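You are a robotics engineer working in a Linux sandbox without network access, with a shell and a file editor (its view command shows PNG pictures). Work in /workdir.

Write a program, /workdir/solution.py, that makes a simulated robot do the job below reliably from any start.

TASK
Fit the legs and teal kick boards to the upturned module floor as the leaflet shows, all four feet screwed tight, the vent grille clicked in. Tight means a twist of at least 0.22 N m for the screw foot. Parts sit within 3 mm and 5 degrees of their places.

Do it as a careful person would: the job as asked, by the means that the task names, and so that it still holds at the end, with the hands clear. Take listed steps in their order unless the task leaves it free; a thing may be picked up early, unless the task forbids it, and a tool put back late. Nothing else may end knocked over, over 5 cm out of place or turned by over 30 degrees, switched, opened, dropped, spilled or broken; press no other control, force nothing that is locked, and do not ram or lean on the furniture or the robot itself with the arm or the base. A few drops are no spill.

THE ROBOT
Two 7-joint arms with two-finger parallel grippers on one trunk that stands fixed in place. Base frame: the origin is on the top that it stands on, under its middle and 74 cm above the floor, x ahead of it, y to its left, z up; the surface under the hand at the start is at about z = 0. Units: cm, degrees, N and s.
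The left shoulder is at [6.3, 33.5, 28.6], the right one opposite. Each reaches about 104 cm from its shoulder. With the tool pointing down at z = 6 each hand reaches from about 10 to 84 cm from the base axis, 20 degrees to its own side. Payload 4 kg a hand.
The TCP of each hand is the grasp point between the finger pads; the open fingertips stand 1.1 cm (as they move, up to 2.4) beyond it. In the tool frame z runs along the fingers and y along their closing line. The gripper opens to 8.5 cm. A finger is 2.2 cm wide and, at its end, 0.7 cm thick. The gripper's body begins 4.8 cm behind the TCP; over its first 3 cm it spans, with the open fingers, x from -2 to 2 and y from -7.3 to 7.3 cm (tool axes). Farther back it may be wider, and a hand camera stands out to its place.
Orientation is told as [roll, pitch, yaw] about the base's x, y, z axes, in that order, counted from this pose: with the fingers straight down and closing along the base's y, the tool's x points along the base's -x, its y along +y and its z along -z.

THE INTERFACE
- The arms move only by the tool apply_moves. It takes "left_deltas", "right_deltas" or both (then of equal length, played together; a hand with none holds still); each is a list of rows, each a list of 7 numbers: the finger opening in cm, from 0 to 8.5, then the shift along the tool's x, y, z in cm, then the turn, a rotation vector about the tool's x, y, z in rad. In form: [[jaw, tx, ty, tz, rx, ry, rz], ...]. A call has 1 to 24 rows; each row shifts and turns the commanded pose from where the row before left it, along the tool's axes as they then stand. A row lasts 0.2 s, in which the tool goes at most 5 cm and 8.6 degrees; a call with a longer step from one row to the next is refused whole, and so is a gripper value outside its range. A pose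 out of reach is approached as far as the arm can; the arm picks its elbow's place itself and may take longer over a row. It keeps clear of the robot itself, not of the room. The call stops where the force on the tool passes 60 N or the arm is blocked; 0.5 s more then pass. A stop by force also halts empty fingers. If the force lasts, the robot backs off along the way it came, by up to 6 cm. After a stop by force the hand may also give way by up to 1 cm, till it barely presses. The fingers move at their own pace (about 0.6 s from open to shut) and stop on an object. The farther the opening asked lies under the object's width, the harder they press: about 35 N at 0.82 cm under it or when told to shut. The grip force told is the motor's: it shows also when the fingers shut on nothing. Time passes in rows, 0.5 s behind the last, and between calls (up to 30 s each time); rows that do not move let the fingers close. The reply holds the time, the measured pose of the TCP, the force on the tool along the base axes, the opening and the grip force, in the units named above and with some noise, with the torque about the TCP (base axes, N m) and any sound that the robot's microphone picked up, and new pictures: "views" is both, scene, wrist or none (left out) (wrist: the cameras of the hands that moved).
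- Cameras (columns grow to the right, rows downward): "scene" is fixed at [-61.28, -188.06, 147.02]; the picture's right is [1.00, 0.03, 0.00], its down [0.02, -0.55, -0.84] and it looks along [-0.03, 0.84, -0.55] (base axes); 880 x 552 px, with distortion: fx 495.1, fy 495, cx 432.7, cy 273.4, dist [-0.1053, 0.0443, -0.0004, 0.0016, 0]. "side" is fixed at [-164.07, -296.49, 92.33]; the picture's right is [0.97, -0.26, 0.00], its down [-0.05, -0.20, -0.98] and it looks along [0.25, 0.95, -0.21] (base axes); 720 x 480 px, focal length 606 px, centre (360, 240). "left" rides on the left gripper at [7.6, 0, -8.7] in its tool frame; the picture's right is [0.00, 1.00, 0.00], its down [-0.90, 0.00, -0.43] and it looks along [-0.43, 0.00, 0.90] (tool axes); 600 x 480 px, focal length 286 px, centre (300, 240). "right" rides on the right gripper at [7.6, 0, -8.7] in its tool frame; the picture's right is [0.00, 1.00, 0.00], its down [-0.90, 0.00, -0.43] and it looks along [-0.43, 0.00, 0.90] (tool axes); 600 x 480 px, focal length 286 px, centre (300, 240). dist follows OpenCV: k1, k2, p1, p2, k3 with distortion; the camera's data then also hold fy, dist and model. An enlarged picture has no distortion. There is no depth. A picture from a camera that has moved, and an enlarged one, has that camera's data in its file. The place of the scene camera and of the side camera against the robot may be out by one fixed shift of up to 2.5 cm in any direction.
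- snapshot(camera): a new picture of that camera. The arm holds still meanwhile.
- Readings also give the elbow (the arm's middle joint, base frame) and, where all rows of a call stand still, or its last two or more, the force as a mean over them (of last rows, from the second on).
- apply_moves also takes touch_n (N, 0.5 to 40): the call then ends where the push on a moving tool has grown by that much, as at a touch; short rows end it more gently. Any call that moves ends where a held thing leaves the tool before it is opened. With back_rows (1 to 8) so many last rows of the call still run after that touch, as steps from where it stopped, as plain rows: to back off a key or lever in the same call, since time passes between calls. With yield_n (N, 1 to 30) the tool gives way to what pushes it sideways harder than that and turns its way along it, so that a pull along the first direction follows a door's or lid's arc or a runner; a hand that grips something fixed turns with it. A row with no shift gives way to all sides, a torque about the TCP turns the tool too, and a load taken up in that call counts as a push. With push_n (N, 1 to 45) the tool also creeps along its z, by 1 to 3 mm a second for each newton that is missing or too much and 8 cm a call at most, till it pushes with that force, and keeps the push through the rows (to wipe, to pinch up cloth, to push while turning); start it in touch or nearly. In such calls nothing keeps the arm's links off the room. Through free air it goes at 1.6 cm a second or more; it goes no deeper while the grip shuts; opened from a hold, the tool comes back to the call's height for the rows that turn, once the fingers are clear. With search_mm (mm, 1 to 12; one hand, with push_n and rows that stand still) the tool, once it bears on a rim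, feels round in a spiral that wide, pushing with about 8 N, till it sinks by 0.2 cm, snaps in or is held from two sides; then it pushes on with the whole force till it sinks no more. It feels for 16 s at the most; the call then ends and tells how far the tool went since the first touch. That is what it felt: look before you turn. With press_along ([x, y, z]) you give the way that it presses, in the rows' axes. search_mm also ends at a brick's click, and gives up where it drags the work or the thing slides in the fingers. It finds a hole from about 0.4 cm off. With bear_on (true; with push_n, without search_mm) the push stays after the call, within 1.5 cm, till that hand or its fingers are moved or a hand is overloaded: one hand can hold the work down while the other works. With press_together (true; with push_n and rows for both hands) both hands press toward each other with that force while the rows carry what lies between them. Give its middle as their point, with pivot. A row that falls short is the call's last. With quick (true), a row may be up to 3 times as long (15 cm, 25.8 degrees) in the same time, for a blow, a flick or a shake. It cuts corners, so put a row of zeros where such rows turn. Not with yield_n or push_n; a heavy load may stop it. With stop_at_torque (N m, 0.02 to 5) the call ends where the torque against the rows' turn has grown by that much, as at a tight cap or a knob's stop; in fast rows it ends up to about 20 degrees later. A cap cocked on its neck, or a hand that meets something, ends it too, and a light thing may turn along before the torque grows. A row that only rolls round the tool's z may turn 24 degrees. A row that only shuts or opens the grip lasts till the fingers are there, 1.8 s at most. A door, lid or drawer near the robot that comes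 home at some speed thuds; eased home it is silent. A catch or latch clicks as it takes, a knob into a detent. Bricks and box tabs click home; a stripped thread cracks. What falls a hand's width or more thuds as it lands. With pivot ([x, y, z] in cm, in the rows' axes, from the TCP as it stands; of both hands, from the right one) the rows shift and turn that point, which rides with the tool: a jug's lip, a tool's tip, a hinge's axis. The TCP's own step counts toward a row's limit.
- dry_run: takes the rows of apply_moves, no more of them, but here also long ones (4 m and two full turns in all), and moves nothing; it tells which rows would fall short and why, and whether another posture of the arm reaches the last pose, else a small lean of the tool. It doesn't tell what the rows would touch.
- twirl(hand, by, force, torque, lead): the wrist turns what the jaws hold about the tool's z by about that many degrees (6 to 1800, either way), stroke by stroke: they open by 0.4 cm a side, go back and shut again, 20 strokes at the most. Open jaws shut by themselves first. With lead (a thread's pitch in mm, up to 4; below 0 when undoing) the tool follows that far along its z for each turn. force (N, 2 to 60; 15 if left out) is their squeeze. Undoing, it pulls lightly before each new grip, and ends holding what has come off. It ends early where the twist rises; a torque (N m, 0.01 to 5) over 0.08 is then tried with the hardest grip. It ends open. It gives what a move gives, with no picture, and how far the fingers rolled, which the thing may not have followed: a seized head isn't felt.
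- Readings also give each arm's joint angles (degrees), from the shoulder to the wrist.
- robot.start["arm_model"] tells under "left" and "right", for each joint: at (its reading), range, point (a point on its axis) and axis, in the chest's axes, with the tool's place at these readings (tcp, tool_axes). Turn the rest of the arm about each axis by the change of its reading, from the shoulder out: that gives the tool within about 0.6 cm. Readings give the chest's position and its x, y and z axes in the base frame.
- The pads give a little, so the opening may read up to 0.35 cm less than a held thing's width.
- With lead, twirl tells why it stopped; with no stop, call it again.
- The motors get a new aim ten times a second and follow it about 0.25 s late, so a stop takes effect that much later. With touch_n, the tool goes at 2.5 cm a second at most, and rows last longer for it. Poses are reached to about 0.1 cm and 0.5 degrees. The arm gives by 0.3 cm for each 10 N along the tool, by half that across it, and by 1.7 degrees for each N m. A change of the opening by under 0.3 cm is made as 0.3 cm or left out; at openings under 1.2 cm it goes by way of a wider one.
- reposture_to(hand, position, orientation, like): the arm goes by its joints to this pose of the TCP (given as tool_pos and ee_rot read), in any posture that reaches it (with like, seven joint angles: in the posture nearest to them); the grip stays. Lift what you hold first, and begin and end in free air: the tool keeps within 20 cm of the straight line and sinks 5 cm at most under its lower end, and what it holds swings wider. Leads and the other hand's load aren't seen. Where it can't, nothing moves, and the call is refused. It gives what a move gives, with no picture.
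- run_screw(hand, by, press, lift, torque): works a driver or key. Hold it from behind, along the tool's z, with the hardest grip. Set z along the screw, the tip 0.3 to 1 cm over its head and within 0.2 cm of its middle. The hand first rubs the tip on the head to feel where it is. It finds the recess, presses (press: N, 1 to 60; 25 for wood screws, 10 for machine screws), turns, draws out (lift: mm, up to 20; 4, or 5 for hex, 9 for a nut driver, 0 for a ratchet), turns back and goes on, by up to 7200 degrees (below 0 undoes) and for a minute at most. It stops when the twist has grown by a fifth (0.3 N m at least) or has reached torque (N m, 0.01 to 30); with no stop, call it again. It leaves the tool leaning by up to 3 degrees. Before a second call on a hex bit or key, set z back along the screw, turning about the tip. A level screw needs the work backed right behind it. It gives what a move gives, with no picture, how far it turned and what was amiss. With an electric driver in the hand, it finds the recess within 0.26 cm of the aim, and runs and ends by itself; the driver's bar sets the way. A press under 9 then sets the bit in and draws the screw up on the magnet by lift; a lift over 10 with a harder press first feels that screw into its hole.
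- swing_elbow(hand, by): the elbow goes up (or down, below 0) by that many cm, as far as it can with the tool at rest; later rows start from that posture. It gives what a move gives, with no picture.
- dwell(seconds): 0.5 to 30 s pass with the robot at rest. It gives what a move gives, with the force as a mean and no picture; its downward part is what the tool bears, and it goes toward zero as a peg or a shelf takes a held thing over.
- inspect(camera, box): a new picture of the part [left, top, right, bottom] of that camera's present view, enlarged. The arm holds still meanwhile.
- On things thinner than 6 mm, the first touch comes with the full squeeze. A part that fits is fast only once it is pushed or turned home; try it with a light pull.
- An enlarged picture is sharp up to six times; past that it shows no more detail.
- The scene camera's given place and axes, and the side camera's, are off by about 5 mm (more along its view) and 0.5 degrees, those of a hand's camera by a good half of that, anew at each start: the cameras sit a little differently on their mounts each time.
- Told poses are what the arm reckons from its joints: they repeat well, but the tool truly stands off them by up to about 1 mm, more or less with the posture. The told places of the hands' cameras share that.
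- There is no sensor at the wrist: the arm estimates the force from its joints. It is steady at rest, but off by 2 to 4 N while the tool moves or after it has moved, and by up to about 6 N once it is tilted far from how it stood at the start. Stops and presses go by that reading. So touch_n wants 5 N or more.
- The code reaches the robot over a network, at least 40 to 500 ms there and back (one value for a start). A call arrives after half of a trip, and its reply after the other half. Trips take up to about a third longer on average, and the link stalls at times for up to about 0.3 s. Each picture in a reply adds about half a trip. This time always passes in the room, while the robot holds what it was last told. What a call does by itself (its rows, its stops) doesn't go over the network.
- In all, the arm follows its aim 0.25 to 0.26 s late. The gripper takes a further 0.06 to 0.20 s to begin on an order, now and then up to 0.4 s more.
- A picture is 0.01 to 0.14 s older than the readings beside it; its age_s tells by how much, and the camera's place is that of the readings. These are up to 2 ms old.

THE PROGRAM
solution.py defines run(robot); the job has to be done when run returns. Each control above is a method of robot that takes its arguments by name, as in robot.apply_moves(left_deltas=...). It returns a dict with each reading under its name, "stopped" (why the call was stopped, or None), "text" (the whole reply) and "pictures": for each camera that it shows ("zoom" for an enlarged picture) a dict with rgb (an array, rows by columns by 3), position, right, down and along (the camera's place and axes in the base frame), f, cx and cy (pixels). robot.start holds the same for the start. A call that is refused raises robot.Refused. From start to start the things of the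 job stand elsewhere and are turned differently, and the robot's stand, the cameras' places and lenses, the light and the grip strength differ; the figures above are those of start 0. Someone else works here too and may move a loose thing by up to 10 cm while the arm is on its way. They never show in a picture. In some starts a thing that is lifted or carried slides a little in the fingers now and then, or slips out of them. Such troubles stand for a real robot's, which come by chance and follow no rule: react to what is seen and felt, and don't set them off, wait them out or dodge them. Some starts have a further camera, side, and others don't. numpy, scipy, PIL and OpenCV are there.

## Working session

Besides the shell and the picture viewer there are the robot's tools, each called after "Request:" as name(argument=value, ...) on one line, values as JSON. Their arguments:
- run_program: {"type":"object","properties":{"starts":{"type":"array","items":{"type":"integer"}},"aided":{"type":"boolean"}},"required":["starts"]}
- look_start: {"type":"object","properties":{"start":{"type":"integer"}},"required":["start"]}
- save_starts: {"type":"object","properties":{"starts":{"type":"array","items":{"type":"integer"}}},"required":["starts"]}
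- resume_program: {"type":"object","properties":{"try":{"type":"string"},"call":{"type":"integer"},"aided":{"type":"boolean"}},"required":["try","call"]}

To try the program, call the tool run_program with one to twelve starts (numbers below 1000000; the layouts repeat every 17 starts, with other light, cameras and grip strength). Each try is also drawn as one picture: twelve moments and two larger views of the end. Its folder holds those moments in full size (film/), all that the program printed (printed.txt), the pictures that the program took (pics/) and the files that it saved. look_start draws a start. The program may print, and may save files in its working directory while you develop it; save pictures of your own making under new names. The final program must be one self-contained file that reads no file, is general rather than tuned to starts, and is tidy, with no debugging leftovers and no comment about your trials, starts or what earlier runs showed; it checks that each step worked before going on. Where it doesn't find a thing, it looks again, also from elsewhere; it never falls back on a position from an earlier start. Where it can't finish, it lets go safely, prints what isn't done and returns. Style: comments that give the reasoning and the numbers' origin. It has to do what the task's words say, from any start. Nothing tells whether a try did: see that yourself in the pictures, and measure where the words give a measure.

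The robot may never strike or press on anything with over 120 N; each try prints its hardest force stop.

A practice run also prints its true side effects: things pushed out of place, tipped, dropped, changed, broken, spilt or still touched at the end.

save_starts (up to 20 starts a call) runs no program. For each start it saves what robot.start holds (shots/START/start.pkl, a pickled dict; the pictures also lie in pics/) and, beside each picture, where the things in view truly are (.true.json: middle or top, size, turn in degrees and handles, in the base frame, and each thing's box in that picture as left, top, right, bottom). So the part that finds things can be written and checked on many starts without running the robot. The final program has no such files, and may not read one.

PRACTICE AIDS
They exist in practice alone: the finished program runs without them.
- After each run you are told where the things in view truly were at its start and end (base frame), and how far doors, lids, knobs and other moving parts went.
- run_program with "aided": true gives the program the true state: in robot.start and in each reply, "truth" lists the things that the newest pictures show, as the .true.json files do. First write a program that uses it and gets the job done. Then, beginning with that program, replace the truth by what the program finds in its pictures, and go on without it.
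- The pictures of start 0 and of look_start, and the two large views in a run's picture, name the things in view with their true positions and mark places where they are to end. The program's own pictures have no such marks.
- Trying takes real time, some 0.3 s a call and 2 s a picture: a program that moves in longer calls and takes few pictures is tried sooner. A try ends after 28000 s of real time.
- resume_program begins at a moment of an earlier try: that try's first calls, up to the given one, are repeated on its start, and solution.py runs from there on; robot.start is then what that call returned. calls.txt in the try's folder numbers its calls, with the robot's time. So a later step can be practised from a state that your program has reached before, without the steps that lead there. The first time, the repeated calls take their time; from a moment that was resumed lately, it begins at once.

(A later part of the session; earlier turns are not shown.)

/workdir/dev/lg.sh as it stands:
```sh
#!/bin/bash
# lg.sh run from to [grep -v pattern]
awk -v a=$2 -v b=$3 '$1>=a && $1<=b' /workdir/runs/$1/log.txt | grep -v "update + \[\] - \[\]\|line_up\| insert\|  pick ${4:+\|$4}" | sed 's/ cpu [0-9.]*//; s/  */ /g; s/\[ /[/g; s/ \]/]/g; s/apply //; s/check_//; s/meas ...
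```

View /workdir/pics/m.png

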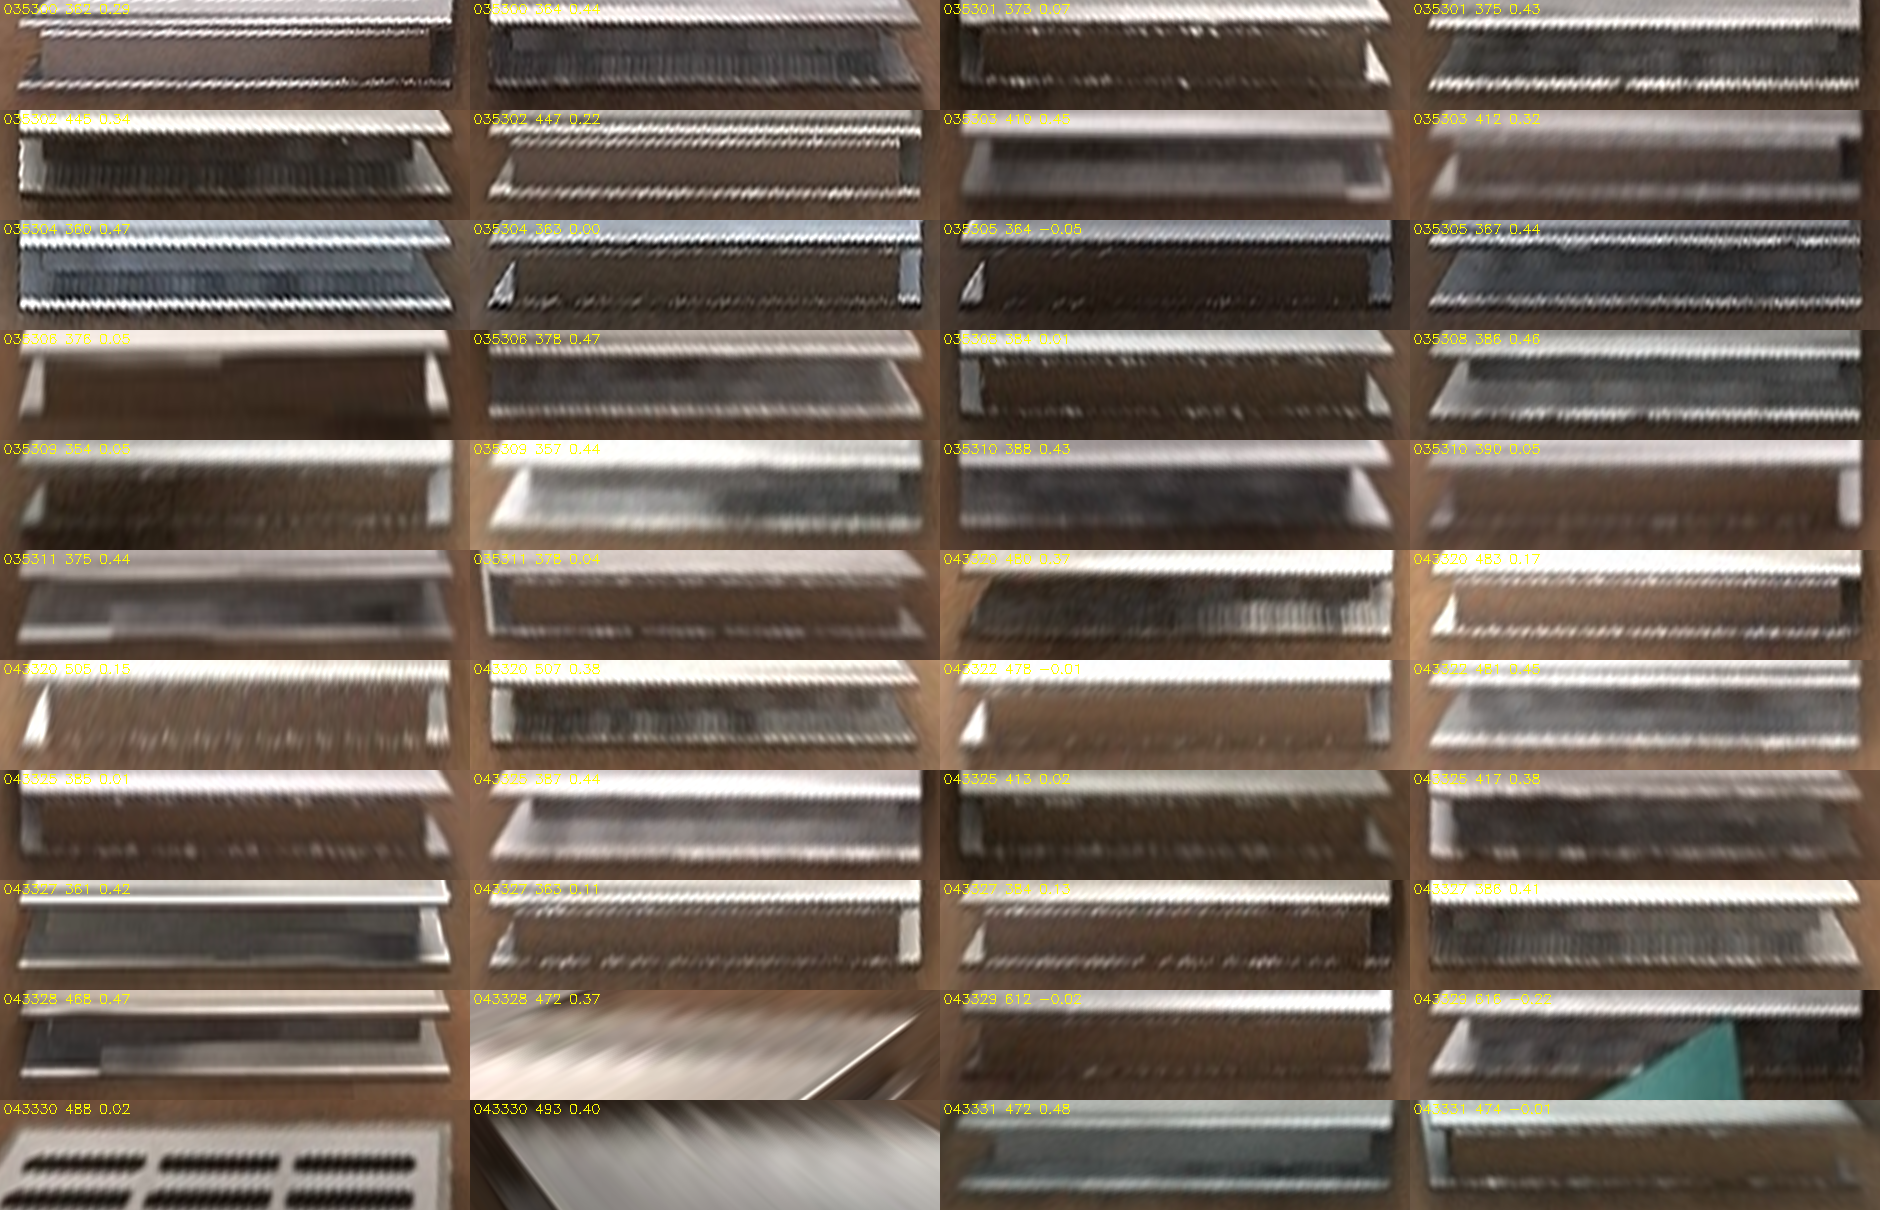

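```bash
cd /workdir; python dev/ov.py 043_start32 8:514 8:528 9:658 9:671 cols=4 crop=230,110,370,440 sc=3 bare=1 2>&1 | tail -2; grep "in_place grille\|measure_hold" runs/043_start329/log.txt | tail -2 | cut -c1-80
```

```text
658 2180s   measure_hold m 0.72 d [0.   0.01 0.03] [ 0.2  -0.   -0.04] at [23.17
671 2199s   in_place grille True [-0.04  0.   -0.09  0.79] cpu 0.0
```

View /workdir/pics/m.png

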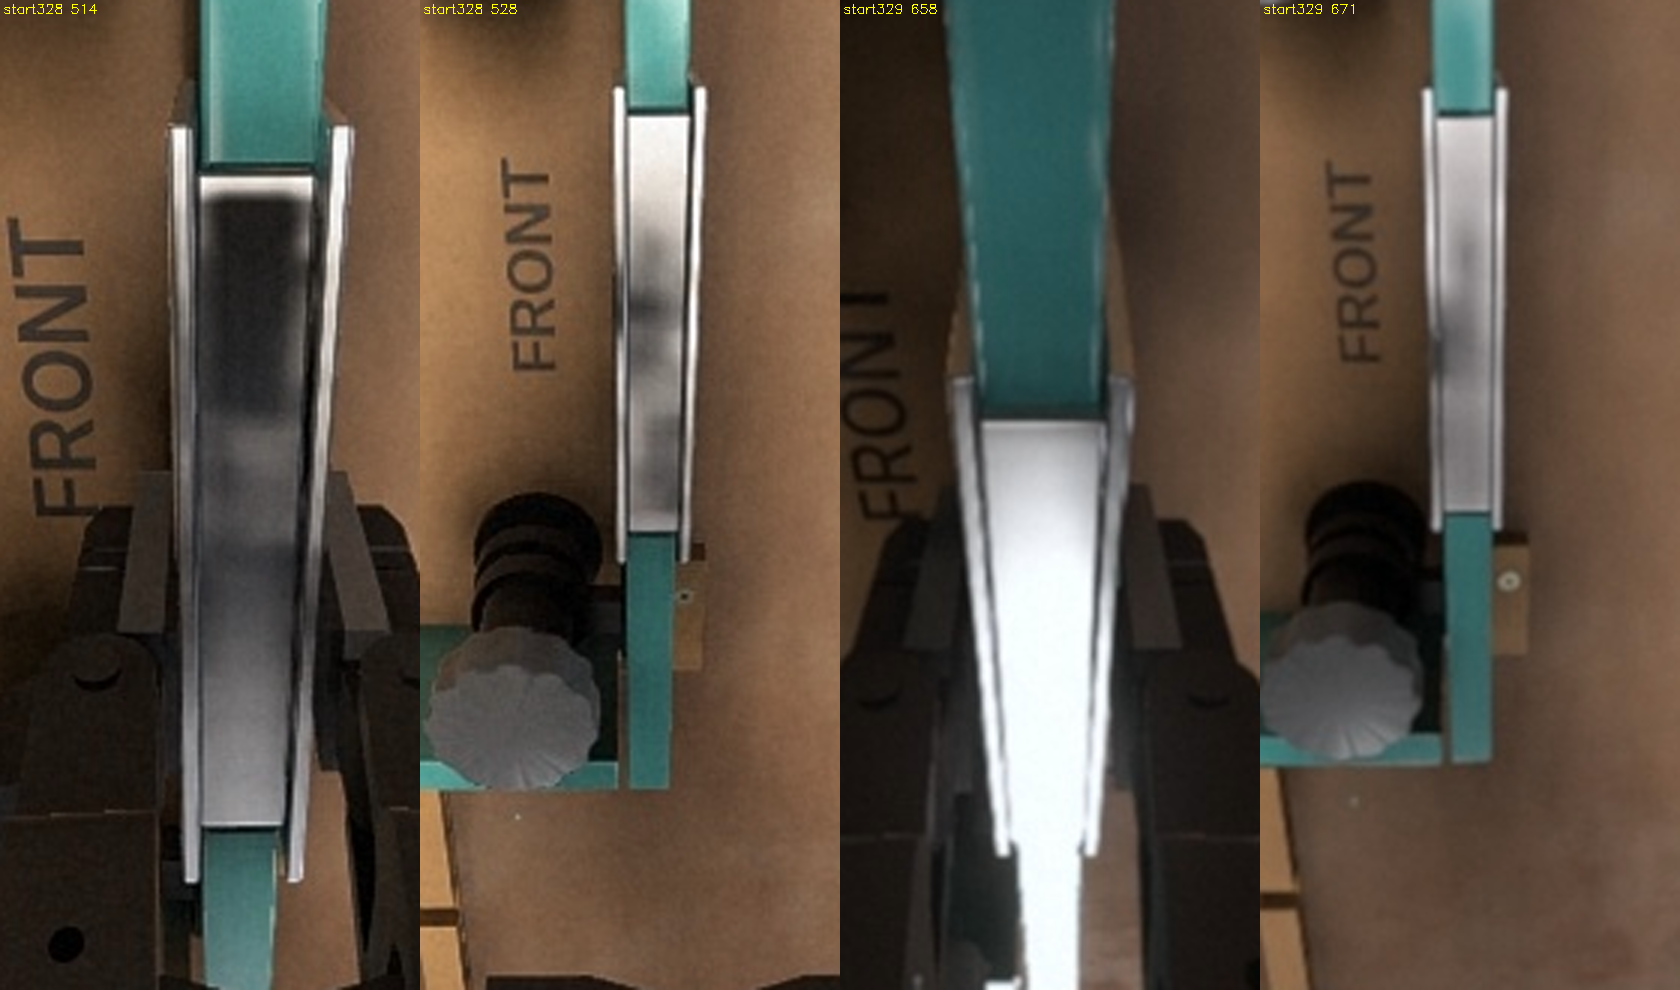

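```bash
cd /workdir; W=200 dev/lg.sh 043_start321 120 300 "travel\|hold\|floor\|swing\|repos" | sed 's/the force on the tool changed by as much as was asked.*//' | cut -c1-180 | head -70; grep -n "60 N\|passed" runs/043_start321/log.txt | cut -c1-250
```

```text
123 278s in_place leg True [0.04 0.01 -0.22 0.54]
123 278s === fit_part leg
123 278s choose [35.9 -70.72 2.8] right grip [0. 0. 4.99] [0. 0. -1.] q [-52. 42. 98. -0. 40. -7.]
126 284s confirm 0.82 [-0.01 0.01 -0.]
128 288s . r 9 {'touch_n': 10.0} [35.85 -70.74 5.08] F [-1.1 -0.8 1.] w 4.56 
131 292s INJECTED DROP leg [44.68 -47.92 12.59]
132 295s . r 10 {} [44.46 -40.39 17.76] F [-0.4 -1. 0.8] w 3.81 heard: thud
133 297s PRINT Trying again: the leg slipped out of the fingers.
135 300s update + [('leg', [45.3, -47.5, 2.8], 1.0)] - []
142 318s recognise leg [45.3 -47.5 2.8] 3 (array([45.32, -47.41, 2.8]), array([0., -0., 1.]))
142 318s choose [45.32 -47.41 2.8] right grip [-0.37 0. 5.2] [0.26 0. -0.97] q [-24. 44. 96. 6. 55. 16.]
145 327s confirm 0.81 [-0. 0.01 -0.]
147 331s . r 9 {'touch_n': 10.0} [45.56 -47.61 5.12] F [-0.5 0.2 0.1] w 4.59 
160 353s . r 24 {'touch_n': 8.0} [26.91 -15.37 8.32] F [0.8 -0.6 0.9] w 2.6 
161 355s . r 6 {'touch_n': 8.0} [27.04 -15.26 6.95] F [-0.9 -1.2 -0.5] w 2.6 
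165 360s in_place leg True [-0.02 -0.02 -0.03 0.46]
165 360s === fit_part leg
165 360s choose None
165 360s drag 
165 360s dragging right [16.97 -42.42 3.89] [0. 0.64 -0.77] [-6.93 -4. 0.]
170 372s . r 10 {'touch_n': 8.0} [16.97 -42.28 5.24] F [-1.2 -1.9 3.3] w 0.0 stopped in row 3 (right hand): 
171 376s . r 17 {'touch_n': 18.0} [10.12 -46.25 5.25] F [0.7 0.1 9.7] w 0.0 
172 378s PRINT Trying again: no hand can get at the leg.
176 387s recognise leg [16.1 -41.8 1.7] 2 (array([9.18, -45.77, 1.67]), array([0. , 0.99, -0.16]))
176 387s choose None
176 387s drag 
176 387s dragging right [10.01 -46.39 3.89] [0. 0.64 -0.77] [8. 0. 0.]
180 399s . r 10 {'touch_n': 8.0} [10.05 -46.3 5.26] F [-2.1 -1.3 2.] w 0.0 stopped in row 2 (right hand): 
181 403s . r 17 {'touch_n': 18.0} [18.08 -46.42 4.94] F [-1.5 -0.5 -0.9] w 0.0 
182 404s PRINT Trying again: no hand can get at the leg.
186 413s recognise leg [9.2 -45.8 1.7] 2 (array([9.19, -45.78, 1.67]), array([-0. , 0.99, -0.16]))
186 413s choose None
186 413s drag 
186 413s dragging right [10.02 -46.4 3.89] [0. 0.64 -0.77] [8. 0. 0.]
190 426s . r 10 {'touch_n': 8.0} [10.02 -46.33 5.27] F [-0.5 -1.9 3.8] w 0.0 stopped in row 3 (right hand): 
191 430s . r 17 {'touch_n': 18.0} [17.89 -46.31 5.23] F [-4.9 -0.3 10.6] w 0.0 
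192 431s PRINT Trying again: no hand can get at the leg.
196 441s recognise leg [9.2 -45.8 1.7] 2 (array([17.16, -45.7 , 1.67]), array([-0. , 0.99, -0.16]))
196 441s choose None
196 441s drag 
196 441s dragging right [17.25 -47.63 4.31] [-0.17 0.3 -0.94] [7.73 -2.07 0.]
200 453s . r 8 {'touch_n': 8.0} [17.34 -47.66 4.73] F [-1.4 0.4 0.] w 0.0 stopped in row 5 (right hand): 
201 457s . r 17 {'touch_n': 18.0} [24.98 -49.76 4.5] F [-1.7 0.6 -0.2] w 0.0 
202 458s PRINT Trying again: no hand can get at the leg.
206 467s recognise leg [17.2 -45.7 1.7] 2 (array([17.18, -45.69, 1.67]), array([-0. , 0.99, -0.16]))
206 467s choose None
206 467s drag 
206 467s dragging right [17.27 -47.63 4.31] [-0.17 0.3 -0.94] [7.73 -2.07 0.]
210 478s . r 8 {'touch_n': 8.0} [17.33 -47.68 4.72] F [-1.3 -0.8 0.6] w 0.0 stopped in row 5 (right hand): 
211 483s . r 17 {'touch_n': 18.0} [25.01 -49.73 4.46] F [-2. 1. 0.3] w 0.0 
212 484s PRINT Trying again: no hand can get at the leg.
216 492s recognise leg [17.2 -45.7 1.7] 2 (array([17.27, -45.65, 1.67]), array([0. , 0.99, -0.16]))
216 492s choose None
216 492s drag 
216 492s dragging right [17.36 -47.58 4.31] [-0.17 0.3 -0.94] [8. 0. 0.]
220 504s . r 8 {'touch_n': 8.0} [17.43 -47.56 4.76] F [-0.3 -0.3 0.4] w 0.0 stopped in row 5 (right hand): 
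221 507s . r 17 {'touch_n': 18.0} [22.6 -47.62 4.81] F [0. -0.7 0.4] w 0.0 stopped in row 13 (right hand): the force on the tool passed its limit at 60 N (the readings are from aft
222 509s . r 2 {} [22.6 -47.67 10.84] F [-0.5 0. -1.7] w 0.0 stops so far: 1, the hardest at 60 N
222 509s PRINT Trying again: no hand can get at the leg.
223 511s . r 7 {} [20.06 -47.5 14.15] F [-0.6 -0.5 0.4] w 0.0 stops so far: 1, the hardest at 60 N
224 512s . r 1 {} [20.05 -47.51 14.17] F [-0.6 -0.8 -0.2] w 8.53 stops so far: 1, the hardest at 60 N
225 516s . r 13 {} [14.61 -51.57 12.86] F [-0.7 -0.7 2.2] w 8.53 stops so far: 1, the hardest at 60 N
226 517s . r 1 {} [14.62 -51.56 12.9] F [-0.5 -0.7 1.3] w 8.53 stops so far: 1, the hardest at 60 N
226 517s recognise leg [17.3 -45.6 1.7] 2 (array([21.42, -45.28, 1.67]), array([-0. , 0.99, -0.16]))
226 517s choose None
226 517s drag 
226 517s dragging right [22.62 -45.02 4.32] [-0.17 0.3 -0.94] [7.73 -2.07 0.]
227 525s . r 10 {} [22.65 -45.03 10.3] F [-0.8 -0.3 0.9] w 8.53 stops so far: 1, the hardest at 60 N
228 527s . r 1 {} [22.64 -45.05 10.33] F [-0.8 -0.1 0.1] w 0.0 stops so far: 1, the hardest at 60 N
229 528s . r 2 {} [22.68 -45. 5.29] F [0. 0.6 0.] w 0.0 stops so far: 1, the hardest at 60 N
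200:221 507s    . r apply 17 {'touch_n': 18.0} [ 22.6  -47.62   4.81] F [ 0.  -0.7  0.4] w 0.0 stopped in row 13 (right hand): the force on the tool passed its limit at 60 N (the readings are from after th stops so far: 1, the hardest at 60 N
201:222 509s    . r apply 2 {} [ 22.6  -47.67  10.84] F [-0.5  0.  -1.7] w 0.0  stops so far: 1, the hardest at 60 N
203:223 511s   . r apply 7 {} [ 20.06 -47.5   14.15] F [-0.6 -0.5  0.4] w 0.0  stops so far: 1, the hardest at 60 N
205:224 512s  . r apply 1 {} [ 20.05 -47.51  14.17] F [-0.6 -0.8 -0.2] w 8.53  stops so far: 1, the hardest at 60 N
206:225 516s   . r apply 13 {} [ 14.61 -51.57  12.86] F [-0.7 -0.7  2.2] w 8.53  stops so far: 1, the hardest at 60 N
208:226 517s  . r apply 1 {} [ 14.62 -51.56  12.9 ] F [-0.5 -0.7  1.3] w 8.53  stops so far: 1, the hardest at 60 N
214:227 525s     . r apply 10 {} [ 22.65 -45.03  10.3 ] F [-0.8 -0.3  0.9] w 8.53  stops so far: 1, the hardest at 60 N
216:228 527s    . r apply 1 {} [ 22.64 -45.05  10.33] F [-0.8 -0.1  0.1] w 0.0  stops so far: 1, the hardest at 60 N
217:229 528s    . r apply 2 {} [ 22.68 -45.     5.29] F [0.  0.6 0. ] w 0.0  stops so far: 1, the hardest at 60 N
218:230 529s    . r apply 8 {'touch_n': 8.0} [ 22.7  -45.03   5.25] F [-1.1  0.2  1.1] w 0.0 stopped in row 3 (right hand): the force on the tool changed by as much as was asked; the commanded pose now l stops so far: 1, the hardest at 60 N
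219:231 534s    . r apply 17 {'touch_n': 18.0} [ 30.42 -47.14   5.02] F [-1.4 -1.   0.7] w 0.0  stops so far: 1, the hardest at 60 N
220:232 535s    . r apply 2 {} [ 30.3  -47.12  11.  ] F [0.5 0.1 0.1] w 0.0  stops so far: 1, the hardest at 60 N
222:233 536s   . r apply 5 {} [ 23.8  -47.73  14.24] F [-0.4 -0.1  1.2] w 0.0  stops so far: 1, the hardest at 60 N
224:234 538s  . r apply 1 {} [ 23.8  -47.72  14.21] F [ 0.  -0.4  1.1] w 8.49  stops so far: 1, the hardest at 60 N
225:235 542s   . r apply 17 {} [ 23.65 -39.12  12.81] F [ 0.8 -0.2  0.4] w 8.49  stops so far: 1, the hardest at 60 N
227:236 543s  . r apply 1 {} [ 23.66 -39.12  12.85] F [ 1.1 -0.2  1.1] w 8.49  stops so far: 1, the hardest at 60 N
228:237 549s   . r apply 24 {} [ 18.28 -48.35  16.59] F [-0.6 -0.6  0.6] w 8.49  stops so far: 1, the hardest at 60 N
229:238 551s   . r apply 3 {} [ 17.63 -50.61  12.9 ] F [-1.4 -1.1  1.2] w 8.49  stops so far: 1, the hardest at 60 N
231:239 552s  . r apply 1 {} [ 17.66 -50.58  12.94] F [-1.8 -0.5  1.8] w 8.49  stops so far: 1, the hardest at 60 N
237:240 562s     . r apply 12 {} [ 22.62 -44.94  10.27] F [-0.9 -0.3  2.1] w 8.49  stops so far: 1, the hardest at 60 N
239:241 564s    . r apply 1 {} [ 22.62 -44.95  10.31] F [-1.6  0.1  1.8] w 0.0  stops so far: 1, the hardest at 60 N
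240:242 565s    . r apply 2 {} [ 22.6  -45.03   5.34] F [-1.6  0.1  0.6] w 0.0  stops so far: 1, the hardest at 60 N
241:243 566s    . r apply 9 {'touch_n': 8.0} [ 22.63 -45.1    5.24] F [-0.2 -0.6  1.6] w 0.0 stopped in row 3 (right hand): the force on the tool changed by as much as was asked; the commanded pose now l stops so far: 1, the hardest at 60 N
242:244 570s    . r apply 17 {'touch_n': 18.0} [ 30.23 -47.15   5.01] F [-2.   0.5  0.3] w 0.0  stops so far: 1, the hardest at 60 N
243:245 572s    . r apply 2 {} [ 30.31 -47.12  11.05] F [ 0.9 -1.2 -0.4] w 0.0  stops so far: 1, the hardest at 60 N
245:246 574s   . r apply 11 {} [ 24.73 -45.11  14.16] F [ 0.2 -0.1  0.7] w 0.0  stops so far: 1, the hardest at 60 N
247:247 576s  . r apply 1 {} [ 24.72 -45.1   14.13] F [0.9 0.3 0.6] w 8.53  stops so far: 1, the hardest at 60 N
248:248 581s   . r apply 17 {} [ 21.41 -45.26  14.64] F [ 0.7 -0.9  0.7] w 8.53  stops so far: 1, the hardest at 60 N
250:249 582s  . r apply 1 {} [ 21.42 -45.26  14.66] F [ 0.6 -1.1  0.9] w 8.53  stops so far: 1, the hardest at 60 N
251:250 587s   . r apply 24 {} [ 22.1  -48.31  17.01] F [-0.3  0.7  0.8] w 8.53  stops so far: 1, the hardest at 60 N
252:251 589s   . r apply 3 {} [ 22.1  -48.53  14.12] F [-1.7 -0.3  0.7] w 8.53  stops so far: 1, the hardest at 60 N
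254:252 590s  . r apply 1 {} [ 22.1  -48.54  14.18] F [-0.6 -0.3 -0.2] w 8.53  stops so far: 1, the hardest at 60 N
260:253 599s     . r apply 6 {} [ 22.56 -44.83  10.31] F [-0.1  0.7  0.8] w 8.53  stops so far: 1, the hardest at 60 N
262:254 601s    . r apply 1 {} [ 22.61 -44.95  10.28] F [0.6 0.9 1. ] w 0.0  stops so far: 1, the hardest at 60 N
263:255 602s    . r apply 2 {} [ 22.64 -44.93   5.29] F [-1.1 -0.4  0.7] w 0.0  stops so far: 1, the hardest at 60 N
264:256 604s    . r apply 8 {'touch_n': 8.0} [ 22.67 -44.95   5.26] F [ 0.6 -0.3  1.2] w 0.0 stopped in row 3 (right hand): the force on the tool changed by as much as was asked; the commanded pose now l stops so far: 1, the hardest at 60 N
265:257 608s    . r apply 17 {'touch_n': 18.0} [ 30.3  -46.99   5.  ] F [-1.3 -0.3  0.7] w 0.0  stops so far: 1, the hardest at 60 N
266:258 609s    . r apply 2 {} [ 30.25 -47.06  11.02] F [ 0.2 -0.4 -0.1] w 0.0  stops so far: 1, the hardest at 60 N
268:259 611s   . r apply 7 {} [ 24.22 -46.97  14.17] F [0.8 0.5 1.3] w 0.0  stops so far: 1, the hardest at 60 N
270:260 613s  . r apply 1 {} [ 24.26 -46.99  14.2 ] F [0.3 0.1 1.3] w 8.53  stops so far: 1, the hardest at 60 N
271:261 617s   . r apply 17 {} [ 21.42 -45.28  14.6 ] F [-0.4  0.   1.1] w 8.53  stops so far: 1, the hardest at 60 N
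273:262 618s  . r apply 1 {} [ 21.43 -45.28  14.63] F [-0.5  0.1  0.8] w 8.53  stops so far: 1, the hardest at 60 N
274:263 624s   . r apply 24 {} [ 19.11 -50.49  16.82] F [-0.9 -0.1  0.8] w 8.53  stops so far: 1, the hardest at 60 N
275:264 626s   . r apply 3 {} [ 18.85 -51.19  12.9 ] F [ 0.5 -0.5  0.8] w 8.53  stops so far: 1, the hardest at 60 N
277:265 627s  . r apply 1 {} [ 18.86 -51.22  12.97] F [-0.7 -0.4  1.6] w 8.53  stops so far: 1, the hardest at 60 N
283:266 634s     . r apply 10 {} [ 22.58 -44.96  10.24] F [-0.5  0.1  0.9] w 8.53  stops so far: 1, the hardest at 60 N
285:267 636s    . r apply 1 {} [ 22.57 -44.97  10.28] F [-0.2  0.3  1.1] w 0.0  stops so far: 1, the hardest at 60 N
286:268 637s    . r apply 2 {} [ 22.65 -44.94   5.35] F [-1.8 -0.2  1.5] w 0.0  stops so far: 1, the hardest at 60 N
287:269 638s    . r apply 9 {'touch_n': 8.0} [ 22.69 -44.98   5.21] F [-1.  -0.3  2.2] w 0.0 stopped in row 3 (right hand): the force on the tool changed by as much as was asked; the commanded pose now l stops so far: 1, the hardest at 60 N
288:270 643s    . r apply 17 {'touch_n': 18.0} [ 30.74 -44.98   4.99] F [-1.2  0.   1.3] w 0.0  stops so far: 1, the hardest at 60 N
289:271 644s    . r apply 2 {} [ 30.75 -45.01  11.09] F [-0.5 -0.5  0.6] w 0.0  stops so far: 1, the hardest at 60 N
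291:272 646s   . r apply 7 {} [ 24.12 -47.28  14.1 ] F [-1.1  0.   1.3] w 0.0  stops so far: 1, the hardest at 60 N
293:273 648s  . r apply 1 {} [ 24.12 -47.28  14.11] F [-1.  -0.2  2. ] w 8.53  stops so far: 1, the hardest at 60 N
294:274 652s   . r apply 17 {} [ 21.35 -45.24  14.67] F [-0.1 -0.7  2.2] w 8.53  stops so far: 1, the hardest at 60 N
296:275 653s  . r apply 1 {} [ 21.34 -45.2   14.68] F [ 0.2 -0.4  1.3] w 8.53  stops so far: 1, the hardest at 60 N
297:276 659s   . r apply 24 {} [ 18.82 -50.36  16.86] F [-0.3 -0.4  1.2] w 8.53  stops so far: 1, the hardest at 60 N
298:277 660s   . r apply 3 {} [ 18.59 -51.05  12.85] F [-0.3 -0.3  0.8] w 8.53  stops so far: 1, the hardest at 60 N
300:278 661s  . r apply 1 {} [ 18.59 -51.07  12.88] F [-0.2  0.   1.6] w 8.53  stops so far: 1, the hardest at 60 N
306:279 671s     . r apply 11 {} [ 22.6  -45.    10.28] F [-0.8  0.5  1.6] w 8.53  stops so far: 1, the hardest at 60 N
308:280 672s    . r apply 1 {} [ 22.58 -45.01  10.27] F [-0.4  0.5  1. ] w 0.0  stops so far: 1, the hardest at 60 N
309:281 674s    . r apply 2 {} [ 22.58 -44.89   5.37] F [-0.9  0.1  1.9] w 0.0  stops so far: 1, the hardest at 60 N
310:282 675s    . r apply 9 {'touch_n': 8.0} [ 22.61 -44.9    5.26] F [-0.6 -0.6  2. ] w 0.0 stopped in row 3 (right hand): the force on the tool changed by as much as was asked; the commanded pose now l stops so far: 1, the hardest at 60 N
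311:283 679s    . r apply 17 {'touch_n': 18.0} [ 30.29 -47.05   5.01] F [-1.3 -0.6  1.1] w 0.0  stops so far: 1, the hardest at 60 N
312:284 680s    . r apply 2 {} [ 30.39 -47.07  11.02] F [0.6 0.6 0.1] w 0.0  stops so far: 1, the hardest at 60 N
314:285 683s   . r apply 11 {} [ 24.63 -45.35  14.13] F [-0.4  0.3  1. ] w 0.0  stops so far: 1, the hardest at 60 N
316:286 685s  . r apply 1 {} [ 24.62 -45.34  14.18] F [-1.1  0.   1.2] w 8.53  stops so far: 1, the hardest at 60 N
317:287 689s   . r apply 17 {} [ 21.46 -45.24  14.61] F [0.3 0.3 1.8] w 8.53  stops so far: 1, the hardest at 60 N
319:288 690s  . r apply 1 {} [ 21.4  -45.21  14.61] F [-0.2  0.   1.6] w 8.53  stops so far: 1, the hardest at 60 N
320:289 696s   . r apply 24 {} [ 21.81 -48.2   17.04] F [-0.8  0.5  1.5] w 8.53  stops so far: 1, the hardest at 60 N
321:290 698s   . r apply 3 {} [ 21.76 -48.59  14.12] F [-0.6  0.1  0.9] w 8.53  stops so far: 1, the hardest at 60 N
323:291 699s  . r apply 1 {} [ 21.8  -48.54  14.16] F [-0.4  0.5  1.7] w 8.53  stops so far: 1, the hardest at 60 N
329:292 707s     . r apply 6 {} [ 22.54 -45.    10.26] F [-1.1  0.4  1.6] w 8.53  stops so far: 1, the hardest at 60 N
331:293 709s    . r apply 1 {} [ 22.54 -45.    10.3 ] F [-0.6  0.   1.3] w 0.0  stops so far: 1, the hardest at 60 N
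332:294 710s    . r apply 2 {} [ 22.58 -44.94   5.3 ] F [-0.6 -0.4  1. ] w 0.0  stops so far: 1, the hardest at 60 N
333:295 711s    . r apply 8 {'touch_n': 8.0} [ 22.62 -44.97   5.25] F [-0.9 -0.6  1.2] w 0.0 stopped in row 3 (right hand): the force on the tool changed by as much as was asked; the commanded pose now l stops so far: 1, the hardest at 60 N
334:296 715s    . r apply 17 {'touch_n': 18.0} [ 30.34 -47.11   4.94] F [-2.2  0.6  0.7] w 0.0  stops so far: 1, the hardest at 60 N
335:297 717s    . r apply 2 {} [ 30.36 -47.06  11.01] F [0.1 0.2 0.5] w 0.0  stops so far: 1, the hardest at 60 N
337:298 719s   . r apply 8 {} [ 24.32 -46.71  14.17] F [-0.5  0.9  1.3] w 0.0  stops so far: 1, the hardest at 60 N
339:299 721s  . r apply 1 {} [ 24.33 -46.71  14.19] F [-0.3  1.1  1.3] w 8.53  stops so far: 1, the hardest at 60 N
< truncated lines 150-192 >
...stops so far: 1, the hardest at 60 N
417:343 855s   . r apply 17 {} [ 21.36 -45.44  14.61] F [-0.1  0.6  1.5] w 8.53  stops so far: 1, the hardest at 60 N
419:344 856s  . r apply 1 {} [ 21.37 -45.45  14.65] F [0.  0.7 1.5] w 8.53  stops so far: 1, the hardest at 60 N
420:345 862s   . r apply 24 {} [ 20.46 -48.4   17.  ] F [0.5 0.4 1.3] w 8.53  stops so far: 1, the hardest at 60 N
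421:346 864s   . r apply 3 {} [ 20.42 -48.75  14.15] F [-0.3 -0.2  0.8] w 8.53  stops so far: 1, the hardest at 60 N
423:347 864s  . r apply 1 {} [ 20.42 -48.75  14.18] F [-0.2  0.3  0.8] w 8.53  stops so far: 1, the hardest at 60 N
429:348 873s     . r apply 9 {} [ 22.59 -45.55  10.25] F [-0.5  0.9  0.9] w 8.53  stops so far: 1, the hardest at 60 N
431:349 875s    . r apply 1 {} [ 22.6  -45.54  10.28] F [0.3 0.1 1.7] w 0.0  stops so far: 1, the hardest at 60 N
432:350 876s    . r apply 2 {} [ 22.55 -45.58   5.33] F [-0.7  0.3  0.9] w 0.0  stops so far: 1, the hardest at 60 N
433:351 878s    . r apply 9 {'touch_n': 8.0} [ 22.61 -45.65   5.24] F [-0.4  0.4  1.9] w 0.0 stopped in row 3 (right hand): the force on the tool changed by as much as was asked; the commanded pose now l stops so far: 1, the hardest at 60 N
434:352 882s    . r apply 17 {'touch_n': 18.0} [ 30.32 -47.67   4.98] F [-0.6  0.5  0.6] w 0.0  stops so far: 1, the hardest at 60 N
435:353 883s    . r apply 2 {} [ 30.31 -47.73  11.  ] F [0.2 0.4 1. ] w 0.0  stops so far: 1, the hardest at 60 N
437:354 886s   . r apply 10 {} [ 24.64 -46.52  14.18] F [0.5 0.3 0.6] w 0.0  stops so far: 1, the hardest at 60 N
439:355 887s  . r apply 1 {} [ 24.64 -46.51  14.18] F [0.5 0.3 0.5] w 8.53  stops so far: 1, the hardest at 60 N
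440:356 892s   . r apply 17 {} [ 21.34 -45.78  14.59] F [0.6 1.3 1.1] w 8.53  stops so far: 1, the hardest at 60 N
442:357 893s  . r apply 1 {} [ 21.36 -45.8   14.64] F [0.2 1.  1. ] w 8.53  stops so far: 1, the hardest at 60 N
443:358 898s   . r apply 24 {} [ 21.28 -48.84  16.98] F [-0.3  1.2  1.3] w 8.53  stops so far: 1, the hardest at 60 N
444:359 900s   . r apply 3 {} [ 21.23 -49.13  14.15] F [-0.1  0.4  1.3] w 8.53  stops so far: 1, the hardest at 60 N
446:360 901s  . r apply 1 {} [ 21.24 -49.16  14.22] F [-0.5 -0.1  1.1] w 8.53  stops so far: 1, the hardest at 60 N
452:361 910s     . r apply 8 {} [ 22.54 -45.56  10.28] F [-0.9  0.7  1.4] w 8.53  stops so far: 1, the hardest at 60 N
454:362 912s    . r apply 1 {} [ 22.56 -45.61  10.3 ] F [-1.1  1.   1.5] w 0.0  stops so far: 1, the hardest at 60 N
455:363 913s    . r apply 2 {} [ 22.56 -45.46   5.27] F [-0.8  0.5  0.5] w 0.0  stops so far: 1, the hardest at 60 N
456:364 914s    . r apply 8 {'touch_n': 8.0} [ 22.64 -45.5    5.23] F [-0.1  0.6  1.5] w 0.0 stopped in row 3 (right hand): the force on the tool changed by as much as was asked; the commanded pose now l stops so far: 1, the hardest at 60 N
457:365 918s    . r apply 17 {'touch_n': 18.0} [ 30.32 -47.54   4.92] F [-1.   0.8  0.4] w 0.0  stops so far: 1, the hardest at 60 N
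458:366 920s    . r apply 2 {} [ 30.28 -47.57  11.05] F [-0.5  0.8 -0.4] w 0.0  stops so far: 1, the hardest at 60 N
460:367 922s   . r apply 8 {} [ 24.33 -47.31  14.1 ] F [0.2 0.3 1.1] w 0.0  stops so far: 1, the hardest at 60 N
462:368 924s  . r apply 1 {} [ 24.35 -47.29  14.11] F [-0.1  0.1  1.3] w 8.53  stops so far: 1, the hardest at 60 N
463:369 928s   . r apply 17 {} [ 21.36 -45.82  14.68] F [0.5 0.5 2. ] w 8.53  stops so far: 1, the hardest at 60 N
465:370 929s  . r apply 1 {} [ 21.36 -45.83  14.71] F [0.8 0.3 2. ] w 8.53  stops so far: 1, the hardest at 60 N
466:371 935s   . r apply 24 {} [ 20.39 -48.64  16.88] F [1.5 0.3 0.1] w 8.53  stops so far: 1, the hardest at 60 N
467:372 936s   . r apply 3 {} [ 20.38 -48.95  14.18] F [-0.4  1.6  1.5] w 8.53  stops so far: 1, the hardest at 60 N
469:373 937s  . r apply 1 {} [ 20.37 -48.97  14.22] F [-0.1  1.   1.2] w 8.53  stops so far: 1, the hardest at 60 N
475:374 946s     . r apply 9 {} [ 22.54 -45.51  10.28] F [0.4 0.7 1.2] w 8.53  stops so far: 1, the hardest at 60 N
477:375 948s    . r apply 1 {} [ 22.54 -45.53  10.32] F [0.5 0.5 1.3] w 0.0  stops so far: 1, the hardest at 60 N
478:376 949s    . r apply 2 {} [ 22.52 -45.49   5.28] F [-0.3  0.2  1.1] w 0.0  stops so far: 1, the hardest at 60 N
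479:377 951s    . r apply 8 {'touch_n': 8.0} [ 22.56 -45.52   5.24] F [-1.2  0.4  1.8] w 0.0 stopped in row 3 (right hand): the force on the tool changed by as much as was asked; the commanded pose now l stops so far: 1, the hardest at 60 N
480:378 955s    . r apply 17 {'touch_n': 18.0} [ 30.23 -47.63   4.97] F [-1.6  1.4  0.6] w 0.0  stops so far: 1, the hardest at 60 N
481:379 956s    . r apply 2 {} [ 30.23 -47.67  10.95] F [ 0.6  0.7 -0.2] w 0.0  stops so far: 1, the hardest at 60 N
483:380 958s   . r apply 7 {} [ 24.18 -47.47  14.18] F [1.3 2.2 0.6] w 0.0  stops so far: 1, the hardest at 60 N
485:381 960s  . r apply 1 {} [ 24.17 -47.46  14.17] F [1.1 1.3 0.7] w 8.53  stops so far: 1, the hardest at 60 N
486:382 964s   . r apply 17 {} [ 21.37 -45.75  14.63] F [1.4 0.6 1.3] w 8.53  stops so far: 1, the hardest at 60 N
488:383 965s  . r apply 1 {} [ 21.37 -45.75  14.67] F [1.5 0.6 1. ] w 8.53  stops so far: 1, the hardest at 60 N
489:384 971s   . r apply 24 {} [ 20.21 -48.66  17.  ] F [0.4 0.4 0.3] w 8.53  stops so far: 1, the hardest at 60 N
490:385 972s   . r apply 3 {} [ 20.11 -48.81  14.12] F [0.1 0.3 2. ] w 8.53  stops so far: 1, the hardest at 60 N
492:386 974s  . r apply 1 {} [ 20.15 -48.83  14.16] F [0.  0.9 1.3] w 8.53  stops so far: 1, the hardest at 60 N
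498:387 982s     . r apply 10 {} [ 22.52 -45.52  10.31] F [-0.1  1.2  2.2] w 8.53  stops so far: 1, the hardest at 60 N
500:388 984s    . r apply 1 {} [ 22.53 -45.53  10.28] F [-0.3  1.2  2.7] w 0.0  stops so far: 1, the hardest at 60 N
501:389 985s    . r apply 2 {} [ 22.53 -45.54   5.35] F [-0.3  0.9  1.3] w 0.0  stops so far: 1, the hardest at 60 N
502:390 986s    . r apply 9 {'touch_n': 8.0} [ 22.53 -45.52   5.24] F [0.3 0.6 0.9] w 0.0 stopped in row 3 (right hand): the force on the tool changed by as much as was asked; the commanded pose now l stops so far: 1, the hardest at 60 N
503:391 990s    . r apply 17 {'touch_n': 18.0} [ 30.23 -47.65   5.02] F [-1.1  0.8  0.2] w 0.0  stops so far: 1, the hardest at 60 N
504:392 992s    . r apply 2 {} [ 30.26 -47.66  10.98] F [0.  0.6 0.2] w 0.0  stops so far: 1, the hardest at 60 N
506:393 994s   . r apply 9 {} [ 24.48 -46.56  14.2 ] F [0.8 2.  1. ] w 0.0  stops so far: 1, the hardest at 60 N
508:394 996s  . r apply 1 {} [ 24.54 -46.59  14.23] F [1.3 1.3 0.9] w 8.53  stops so far: 1, the hardest at 60 N
509:395 1000s   . r apply 17 {} [ 21.34 -45.77  14.62] F [0.9 0.3 0.6] w 8.53  stops so far: 1, the hardest at 60 N
511:396 1002s  . r apply 1 {} [ 21.34 -45.76  14.6 ] F [1.3 0.  1. ] w 8.53  stops so far: 1, the hardest at 60 N
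512:397 1007s   . r apply 24 {} [ 21.05 -48.73  17.  ] F [0.  1.2 1.4] w 8.53  stops so far: 1, the hardest at 60 N
513:398 1009s   . r apply 3 {} [ 20.97 -49.12  14.17] F [0.2 0.5 1.7] w 8.53  stops so far: 1, the hardest at 60 N
515:399 1010s  . r apply 1 {} [ 20.97 -49.12  14.22] F [0.1 0.5 1.4] w 8.53  stops so far: 1, the hardest at 60 N
521:400 1019s     . r apply 8 {} [ 22.54 -45.45  10.27] F [0.4 1.2 0.8] w 8.53  stops so far: 1, the hardest at 60 N
523:401 1021s    . r apply 1 {} [ 22.51 -45.44  10.31] F [-0.2  0.3  1.6] w 0.0  stops so far: 1, the hardest at 60 N
524:402 1022s    . r apply 2 {} [ 22.54 -45.49   5.32] F [-0.3  1.1  1.6] w 0.0  stops so far: 1, the hardest at 60 N
525:403 1023s    . r apply 9 {'touch_n': 8.0} [ 22.55 -45.51   5.25] F [0.6 1.  1.6] w 0.0 stopped in row 2 (right hand): the force on the tool changed by as much as was asked; the commanded pose now l stops so far: 1, the hardest at 60 N
526:404 1027s    . r apply 17 {'touch_n': 18.0} [ 30.62 -45.56   4.99] F [-0.5  1.   0.5] w 0.0  stops so far: 1, the hardest at 60 N
527:405 1028s    . r apply 2 {} [ 30.59 -45.56  11.08] F [0.  1.4 0.1] w 0.0  stops so far: 1, the hardest at 60 N
529:406 1030s   . r apply 7 {} [ 24.1  -47.59  14.14] F [0.5 1.9 2. ] w 0.0  stops so far: 1, the hardest at 60 N
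531:407 1032s  . r apply 1 {} [ 24.07 -47.6   14.1 ] F [0.2 2.2 1.6] w 8.53  stops so far: 1, the hardest at 60 N
532:408 1037s   . r apply 17 {} [ 21.33 -45.75  14.68] F [-0.8  0.5  2.1] w 8.53  stops so far: 1, the hardest at 60 N
534:409 1038s  . r apply 1 {} [ 21.32 -45.74  14.7 ] F [-0.6  0.2  1.7] w 8.53  stops so far: 1, the hardest at 60 N
535:410 1044s   . r apply 24 {} [ 18.74 -50.9   16.88] F [-0.6  2.2  2. ] w 8.53  stops so far: 1, the hardest at 60 N
536:411 1045s   . r apply 3 {} [ 18.55 -51.63  12.82] F [0.6 1.2 1.5] w 8.53  stops so far: 1, the hardest at 60 N
538:412 1046s  . r apply 1 {} [ 18.55 -51.61  12.86] F [0.7 1.1 1.6] w 8.53  stops so far: 1, the hardest at 60 N
544:413 1056s     . r apply 11 {} [ 22.52 -45.42  10.33] F [0.2 0.2 1.5] w 8.53  stops so far: 1, the hardest at 60 N
546:414 1058s    . r apply 1 {} [ 22.48 -45.44  10.36] F [-0.9  1.3  0.3] w 0.0  stops so far: 1, the hardest at 60 N
547:415 1059s    . r apply 2 {} [ 22.56 -45.54   5.26] F [0.  0.2 0.8] w 0.0  stops so far: 1, the hardest at 60 N
548:416 1060s    . r apply 8 {'touch_n': 8.0} [ 22.59 -45.58   5.23] F [-0.2  0.6  1.7] w 0.0 stopped in row 3 (right hand): the force on the tool changed by as much as was asked; the commanded pose now l stops so far: 1, the hardest at 60 N
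549:417 1064s    . r apply 17 {'touch_n': 18.0} [ 30.25 -47.72   4.98] F [0.3 0.6 0.6] w 0.0  stops so far: 1, the hardest at 60 N
550:418 1065s    . r apply 2 {} [ 30.25 -47.64  10.96] F [-0.1  0.8  0.9] w 0.0  stops so far: 1, the hardest at 60 N
552:419 1068s   . r apply 10 {} [ 24.63 -46.13  14.18] F [0.2 0.7 0.8] w 0.0  stops so far: 1, the hardest at 60 N
554:420 1070s  . r apply 1 {} [ 24.62 -46.13  14.19] F [0.  0.8 0.8] w 8.53  stops so far: 1, the hardest at 60 N
555:421 1074s   . r apply 17 {} [ 21.39 -45.75  14.67] F [ 0.2 -0.1  1.2] w 8.53  stops so far: 1, the hardest at 60 N
557:422 1075s  . r apply 1 {} [ 21.39 -45.75  14.69] F [ 0.1 -0.2  0.8] w 8.53  stops so far: 1, the hardest at 60 N
558:423 1081s   . r apply 24 {} [ 21.43 -48.78  17.02] F [-0.1 -0.1  1.3] w 8.53  stops so far: 1, the hardest at 60 N
559:424 1082s   . r apply 3 {} [ 21.45 -49.03  14.15] F [0.7 0.6 1.2] w 8.53  stops so far: 1, the hardest at 60 N
561:425 1083s  . r apply 1 {} [ 21.46 -49.04  14.18] F [0.3 0.7 0.7] w 8.53  stops so far: 1, the hardest at 60 N
567:426 1092s     . r apply 7 {} [ 22.53 -45.48  10.22] F [-0.9  1.5  1.2] w 8.53  stops so far: 1, the hardest at 60 N
569:427 1094s    . r apply 1 {} [ 22.52 -45.49  10.26] F [-0.5  1.6  0.9] w 0.0  stops so far: 1, the hardest at 60 N
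570:428 1095s    . r apply 2 {} [ 22.53 -45.52   5.29] F [-0.2  0.5  1. ] w 0.0  stops so far: 1, the hardest at 60 N
571:429 1097s    . r apply 8 {'touch_n': 8.0} [ 22.53 -45.51   5.23] F [1.  0.4 1.5] w 0.0 stopped in row 3 (right hand): the force on the tool changed by as much as was asked; the commanded pose now l stops so far: 1, the hardest at 60 N
572:430 1101s    . r apply 17 {'touch_n': 18.0} [ 30.18 -47.65   4.96] F [-0.8  0.5  1. ] w 0.0  stops so far: 1, the hardest at 60 N
573:431 1102s    . r apply 2 {} [ 30.15 -47.71  11.03] F [0.2 1.3 0.1] w 0.0  stops so far: 1, the hardest at 60 N
575:432 1104s   . r apply 6 {} [ 23.73 -47.97  14.12] F [-0.4  0.4  0.7] w 0.0  stops so far: 1, the hardest at 60 N
577:433 1106s  . r apply 1 {} [ 23.78 -47.94  14.14] F [ 0.3  1.4 -0.1] w 8.53  stops so far: 1, the hardest at 60 N
578:434 1110s   . r apply 17 {} [ 23.08 -39.55  12.9 ] F [1.6 0.7 0.1] w 8.53  stops so far: 1, the hardest at 60 N
580:435 1111s  . r apply 1 {} [ 23.09 -39.56  12.92] F [1.4 0.4 0.3] w 8.53  stops so far: 1, the hardest at 60 N
581:436 1117s   . r apply 24 {} [ 19.74 -46.79  16.55] F [0.1 1.5 0.7] w 8.53  stops so far: 1, the hardest at 60 N
582:437 1118s   . r apply 3 {} [ 19.51 -48.52  14.17] F [0.1 1.5 0.7] w 8.53  stops so far: 1, the hardest at 60 N
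584:438 1119s  . r apply 1 {} [ 19.52 -48.53  14.2 ] F [0.3 0.9 1.2] w 8.53  stops so far: 1, the hardest at 60 N
590:439 1129s     . r apply 11 {} [ 22.48 -45.55  10.24] F [0.9 0.8 0.9] w 8.53  stops so far: 1, the hardest at 60 N
592:440 1131s    . r apply 1 {} [ 22.5  -45.56  10.29] F [0.  0.7 1.5] w 0.0  stops so far: 1, the hardest at 60 N
593:441 1132s    . r apply 2 {} [ 22.36 -45.5    5.32] F [0.7 0.6 1. ] w 0.0  stops so far: 1, the hardest at 60 N
594:442 1134s    . r apply 9 {'touch_n': 8.0} [ 22.38 -45.54   5.23] F [0.8 1.1 1.6] w 0.0 stopped in row 3 (right hand): the force on the tool changed by as much as was asked; the commanded pose now l stops so far: 1, the hardest at 60 N
595:443 1138s    . r apply 17 {'touch_n': 18.0} [ 30.48 -45.55   5.02] F [ 0.   1.7 -0.5] w 0.0  stops so far: 1, the hardest at 60 N
596:444 1139s    . r apply 2 {} [ 30.44 -45.56  11.06] F [1.4 0.3 0.1] w 0.0  stops so far: 1, the hardest at 60 N
598:445 1141s   . r apply 5 {} [ 23.15 -48.47  14.11] F [0.4 0.7 1.1] w 0.0  stops so far: 1, the hardest at 60 N
600:446 1143s  . r apply 1 {} [ 23.14 -48.5   14.11] F [0.5 0.7 1. ] w 8.53  stops so far: 1, the hardest at 60 N
601:447 1147s   . r apply 17 {} [ 24.45 -40.11  12.89] F [ 1.   0.5 -0.1] w 8.53  stops so far: 1, the hardest at 60 N
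602:448 1149s   . r swing 0 {'by': 20} [ 24.45 -40.11  12.89] F [ 1.4  0.2 -0.6] w 8.53  stops so far: 1, the hardest at 60 N
604:449 1150s  . r apply 1 {} [ 24.45 -40.11  12.88] F [ 1.6  0.3 -0.6] w 8.53  stops so far: 1, the hardest at 60 N
605:450 1156s   . r apply 24 {} [ 17.33 -48.23  16.63] F [0.4 1.9 2.2] w 8.53  stops so far: 1, the hardest at 60 N
606:451 1157s   . r apply 3 {} [ 16.65 -50.34  12.88] F [1.  0.1 1.5] w 8.53  stops so far: 1, the hardest at 60 N
608:452 1158s  . r apply 1 {} [ 16.67 -50.33  12.9 ] F [1.  0.2 1.6] w 8.53  stops so far: 1, the hardest at 60 N
614:453 1165s     . r apply 9 {} [ 28.02 -73.15  32.1 ] F [1.8 0.8 0.2] w 8.53  stops so far: 1, the hardest at 60 N
616:454 1170s     . l apply 20 {} [ 22.05 -43.85  10.37] F [-0.5 -1.5 -1.2] w 0.0  stops so far: 1, the hardest at 60 N
618:455 1172s    . l apply 1 {} [ 21.94 -43.92  10.41] F [-1.2 -1.4 -0.7] w 0.0  stops so far: 1, the hardest at 60 N
619:456 1173s    . l apply 2 {} [ 22.04 -43.87   5.19] F [ 0.2 -2.5 -0.6] w 0.0  stops so far: 1, the hardest at 60 N
620:457 1176s    . l apply 8 {'touch_n': 8.0} [ 22.03 -43.96   4.74] F [ 0.  -0.6 -0.7] w 0.0 stopped in row 6 (left hand): the force on the tool changed by as much as was asked; the commanded pose now li stops so far: 1, the hardest at 60 N
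621:458 1180s    . l apply 17 {'touch_n': 18.0} [ 29.71 -46.01   4.43] F [ 0.1 -2.2 -0.7] w 0.0  stops so far: 1, the hardest at 60 N
622:459 1181s    . l apply 2 {} [ 29.67 -46.02  10.43] F [ 0.1 -1.5 -2.1] w 0.0  stops so far: 1, the hardest at 60 N
624:460 1186s   . l apply 20 {} [28.31 23.   31.86] F [ 1.9 -2.8 -0.8] w 0.0  stops so far: 1, the hardest at 60 N
```

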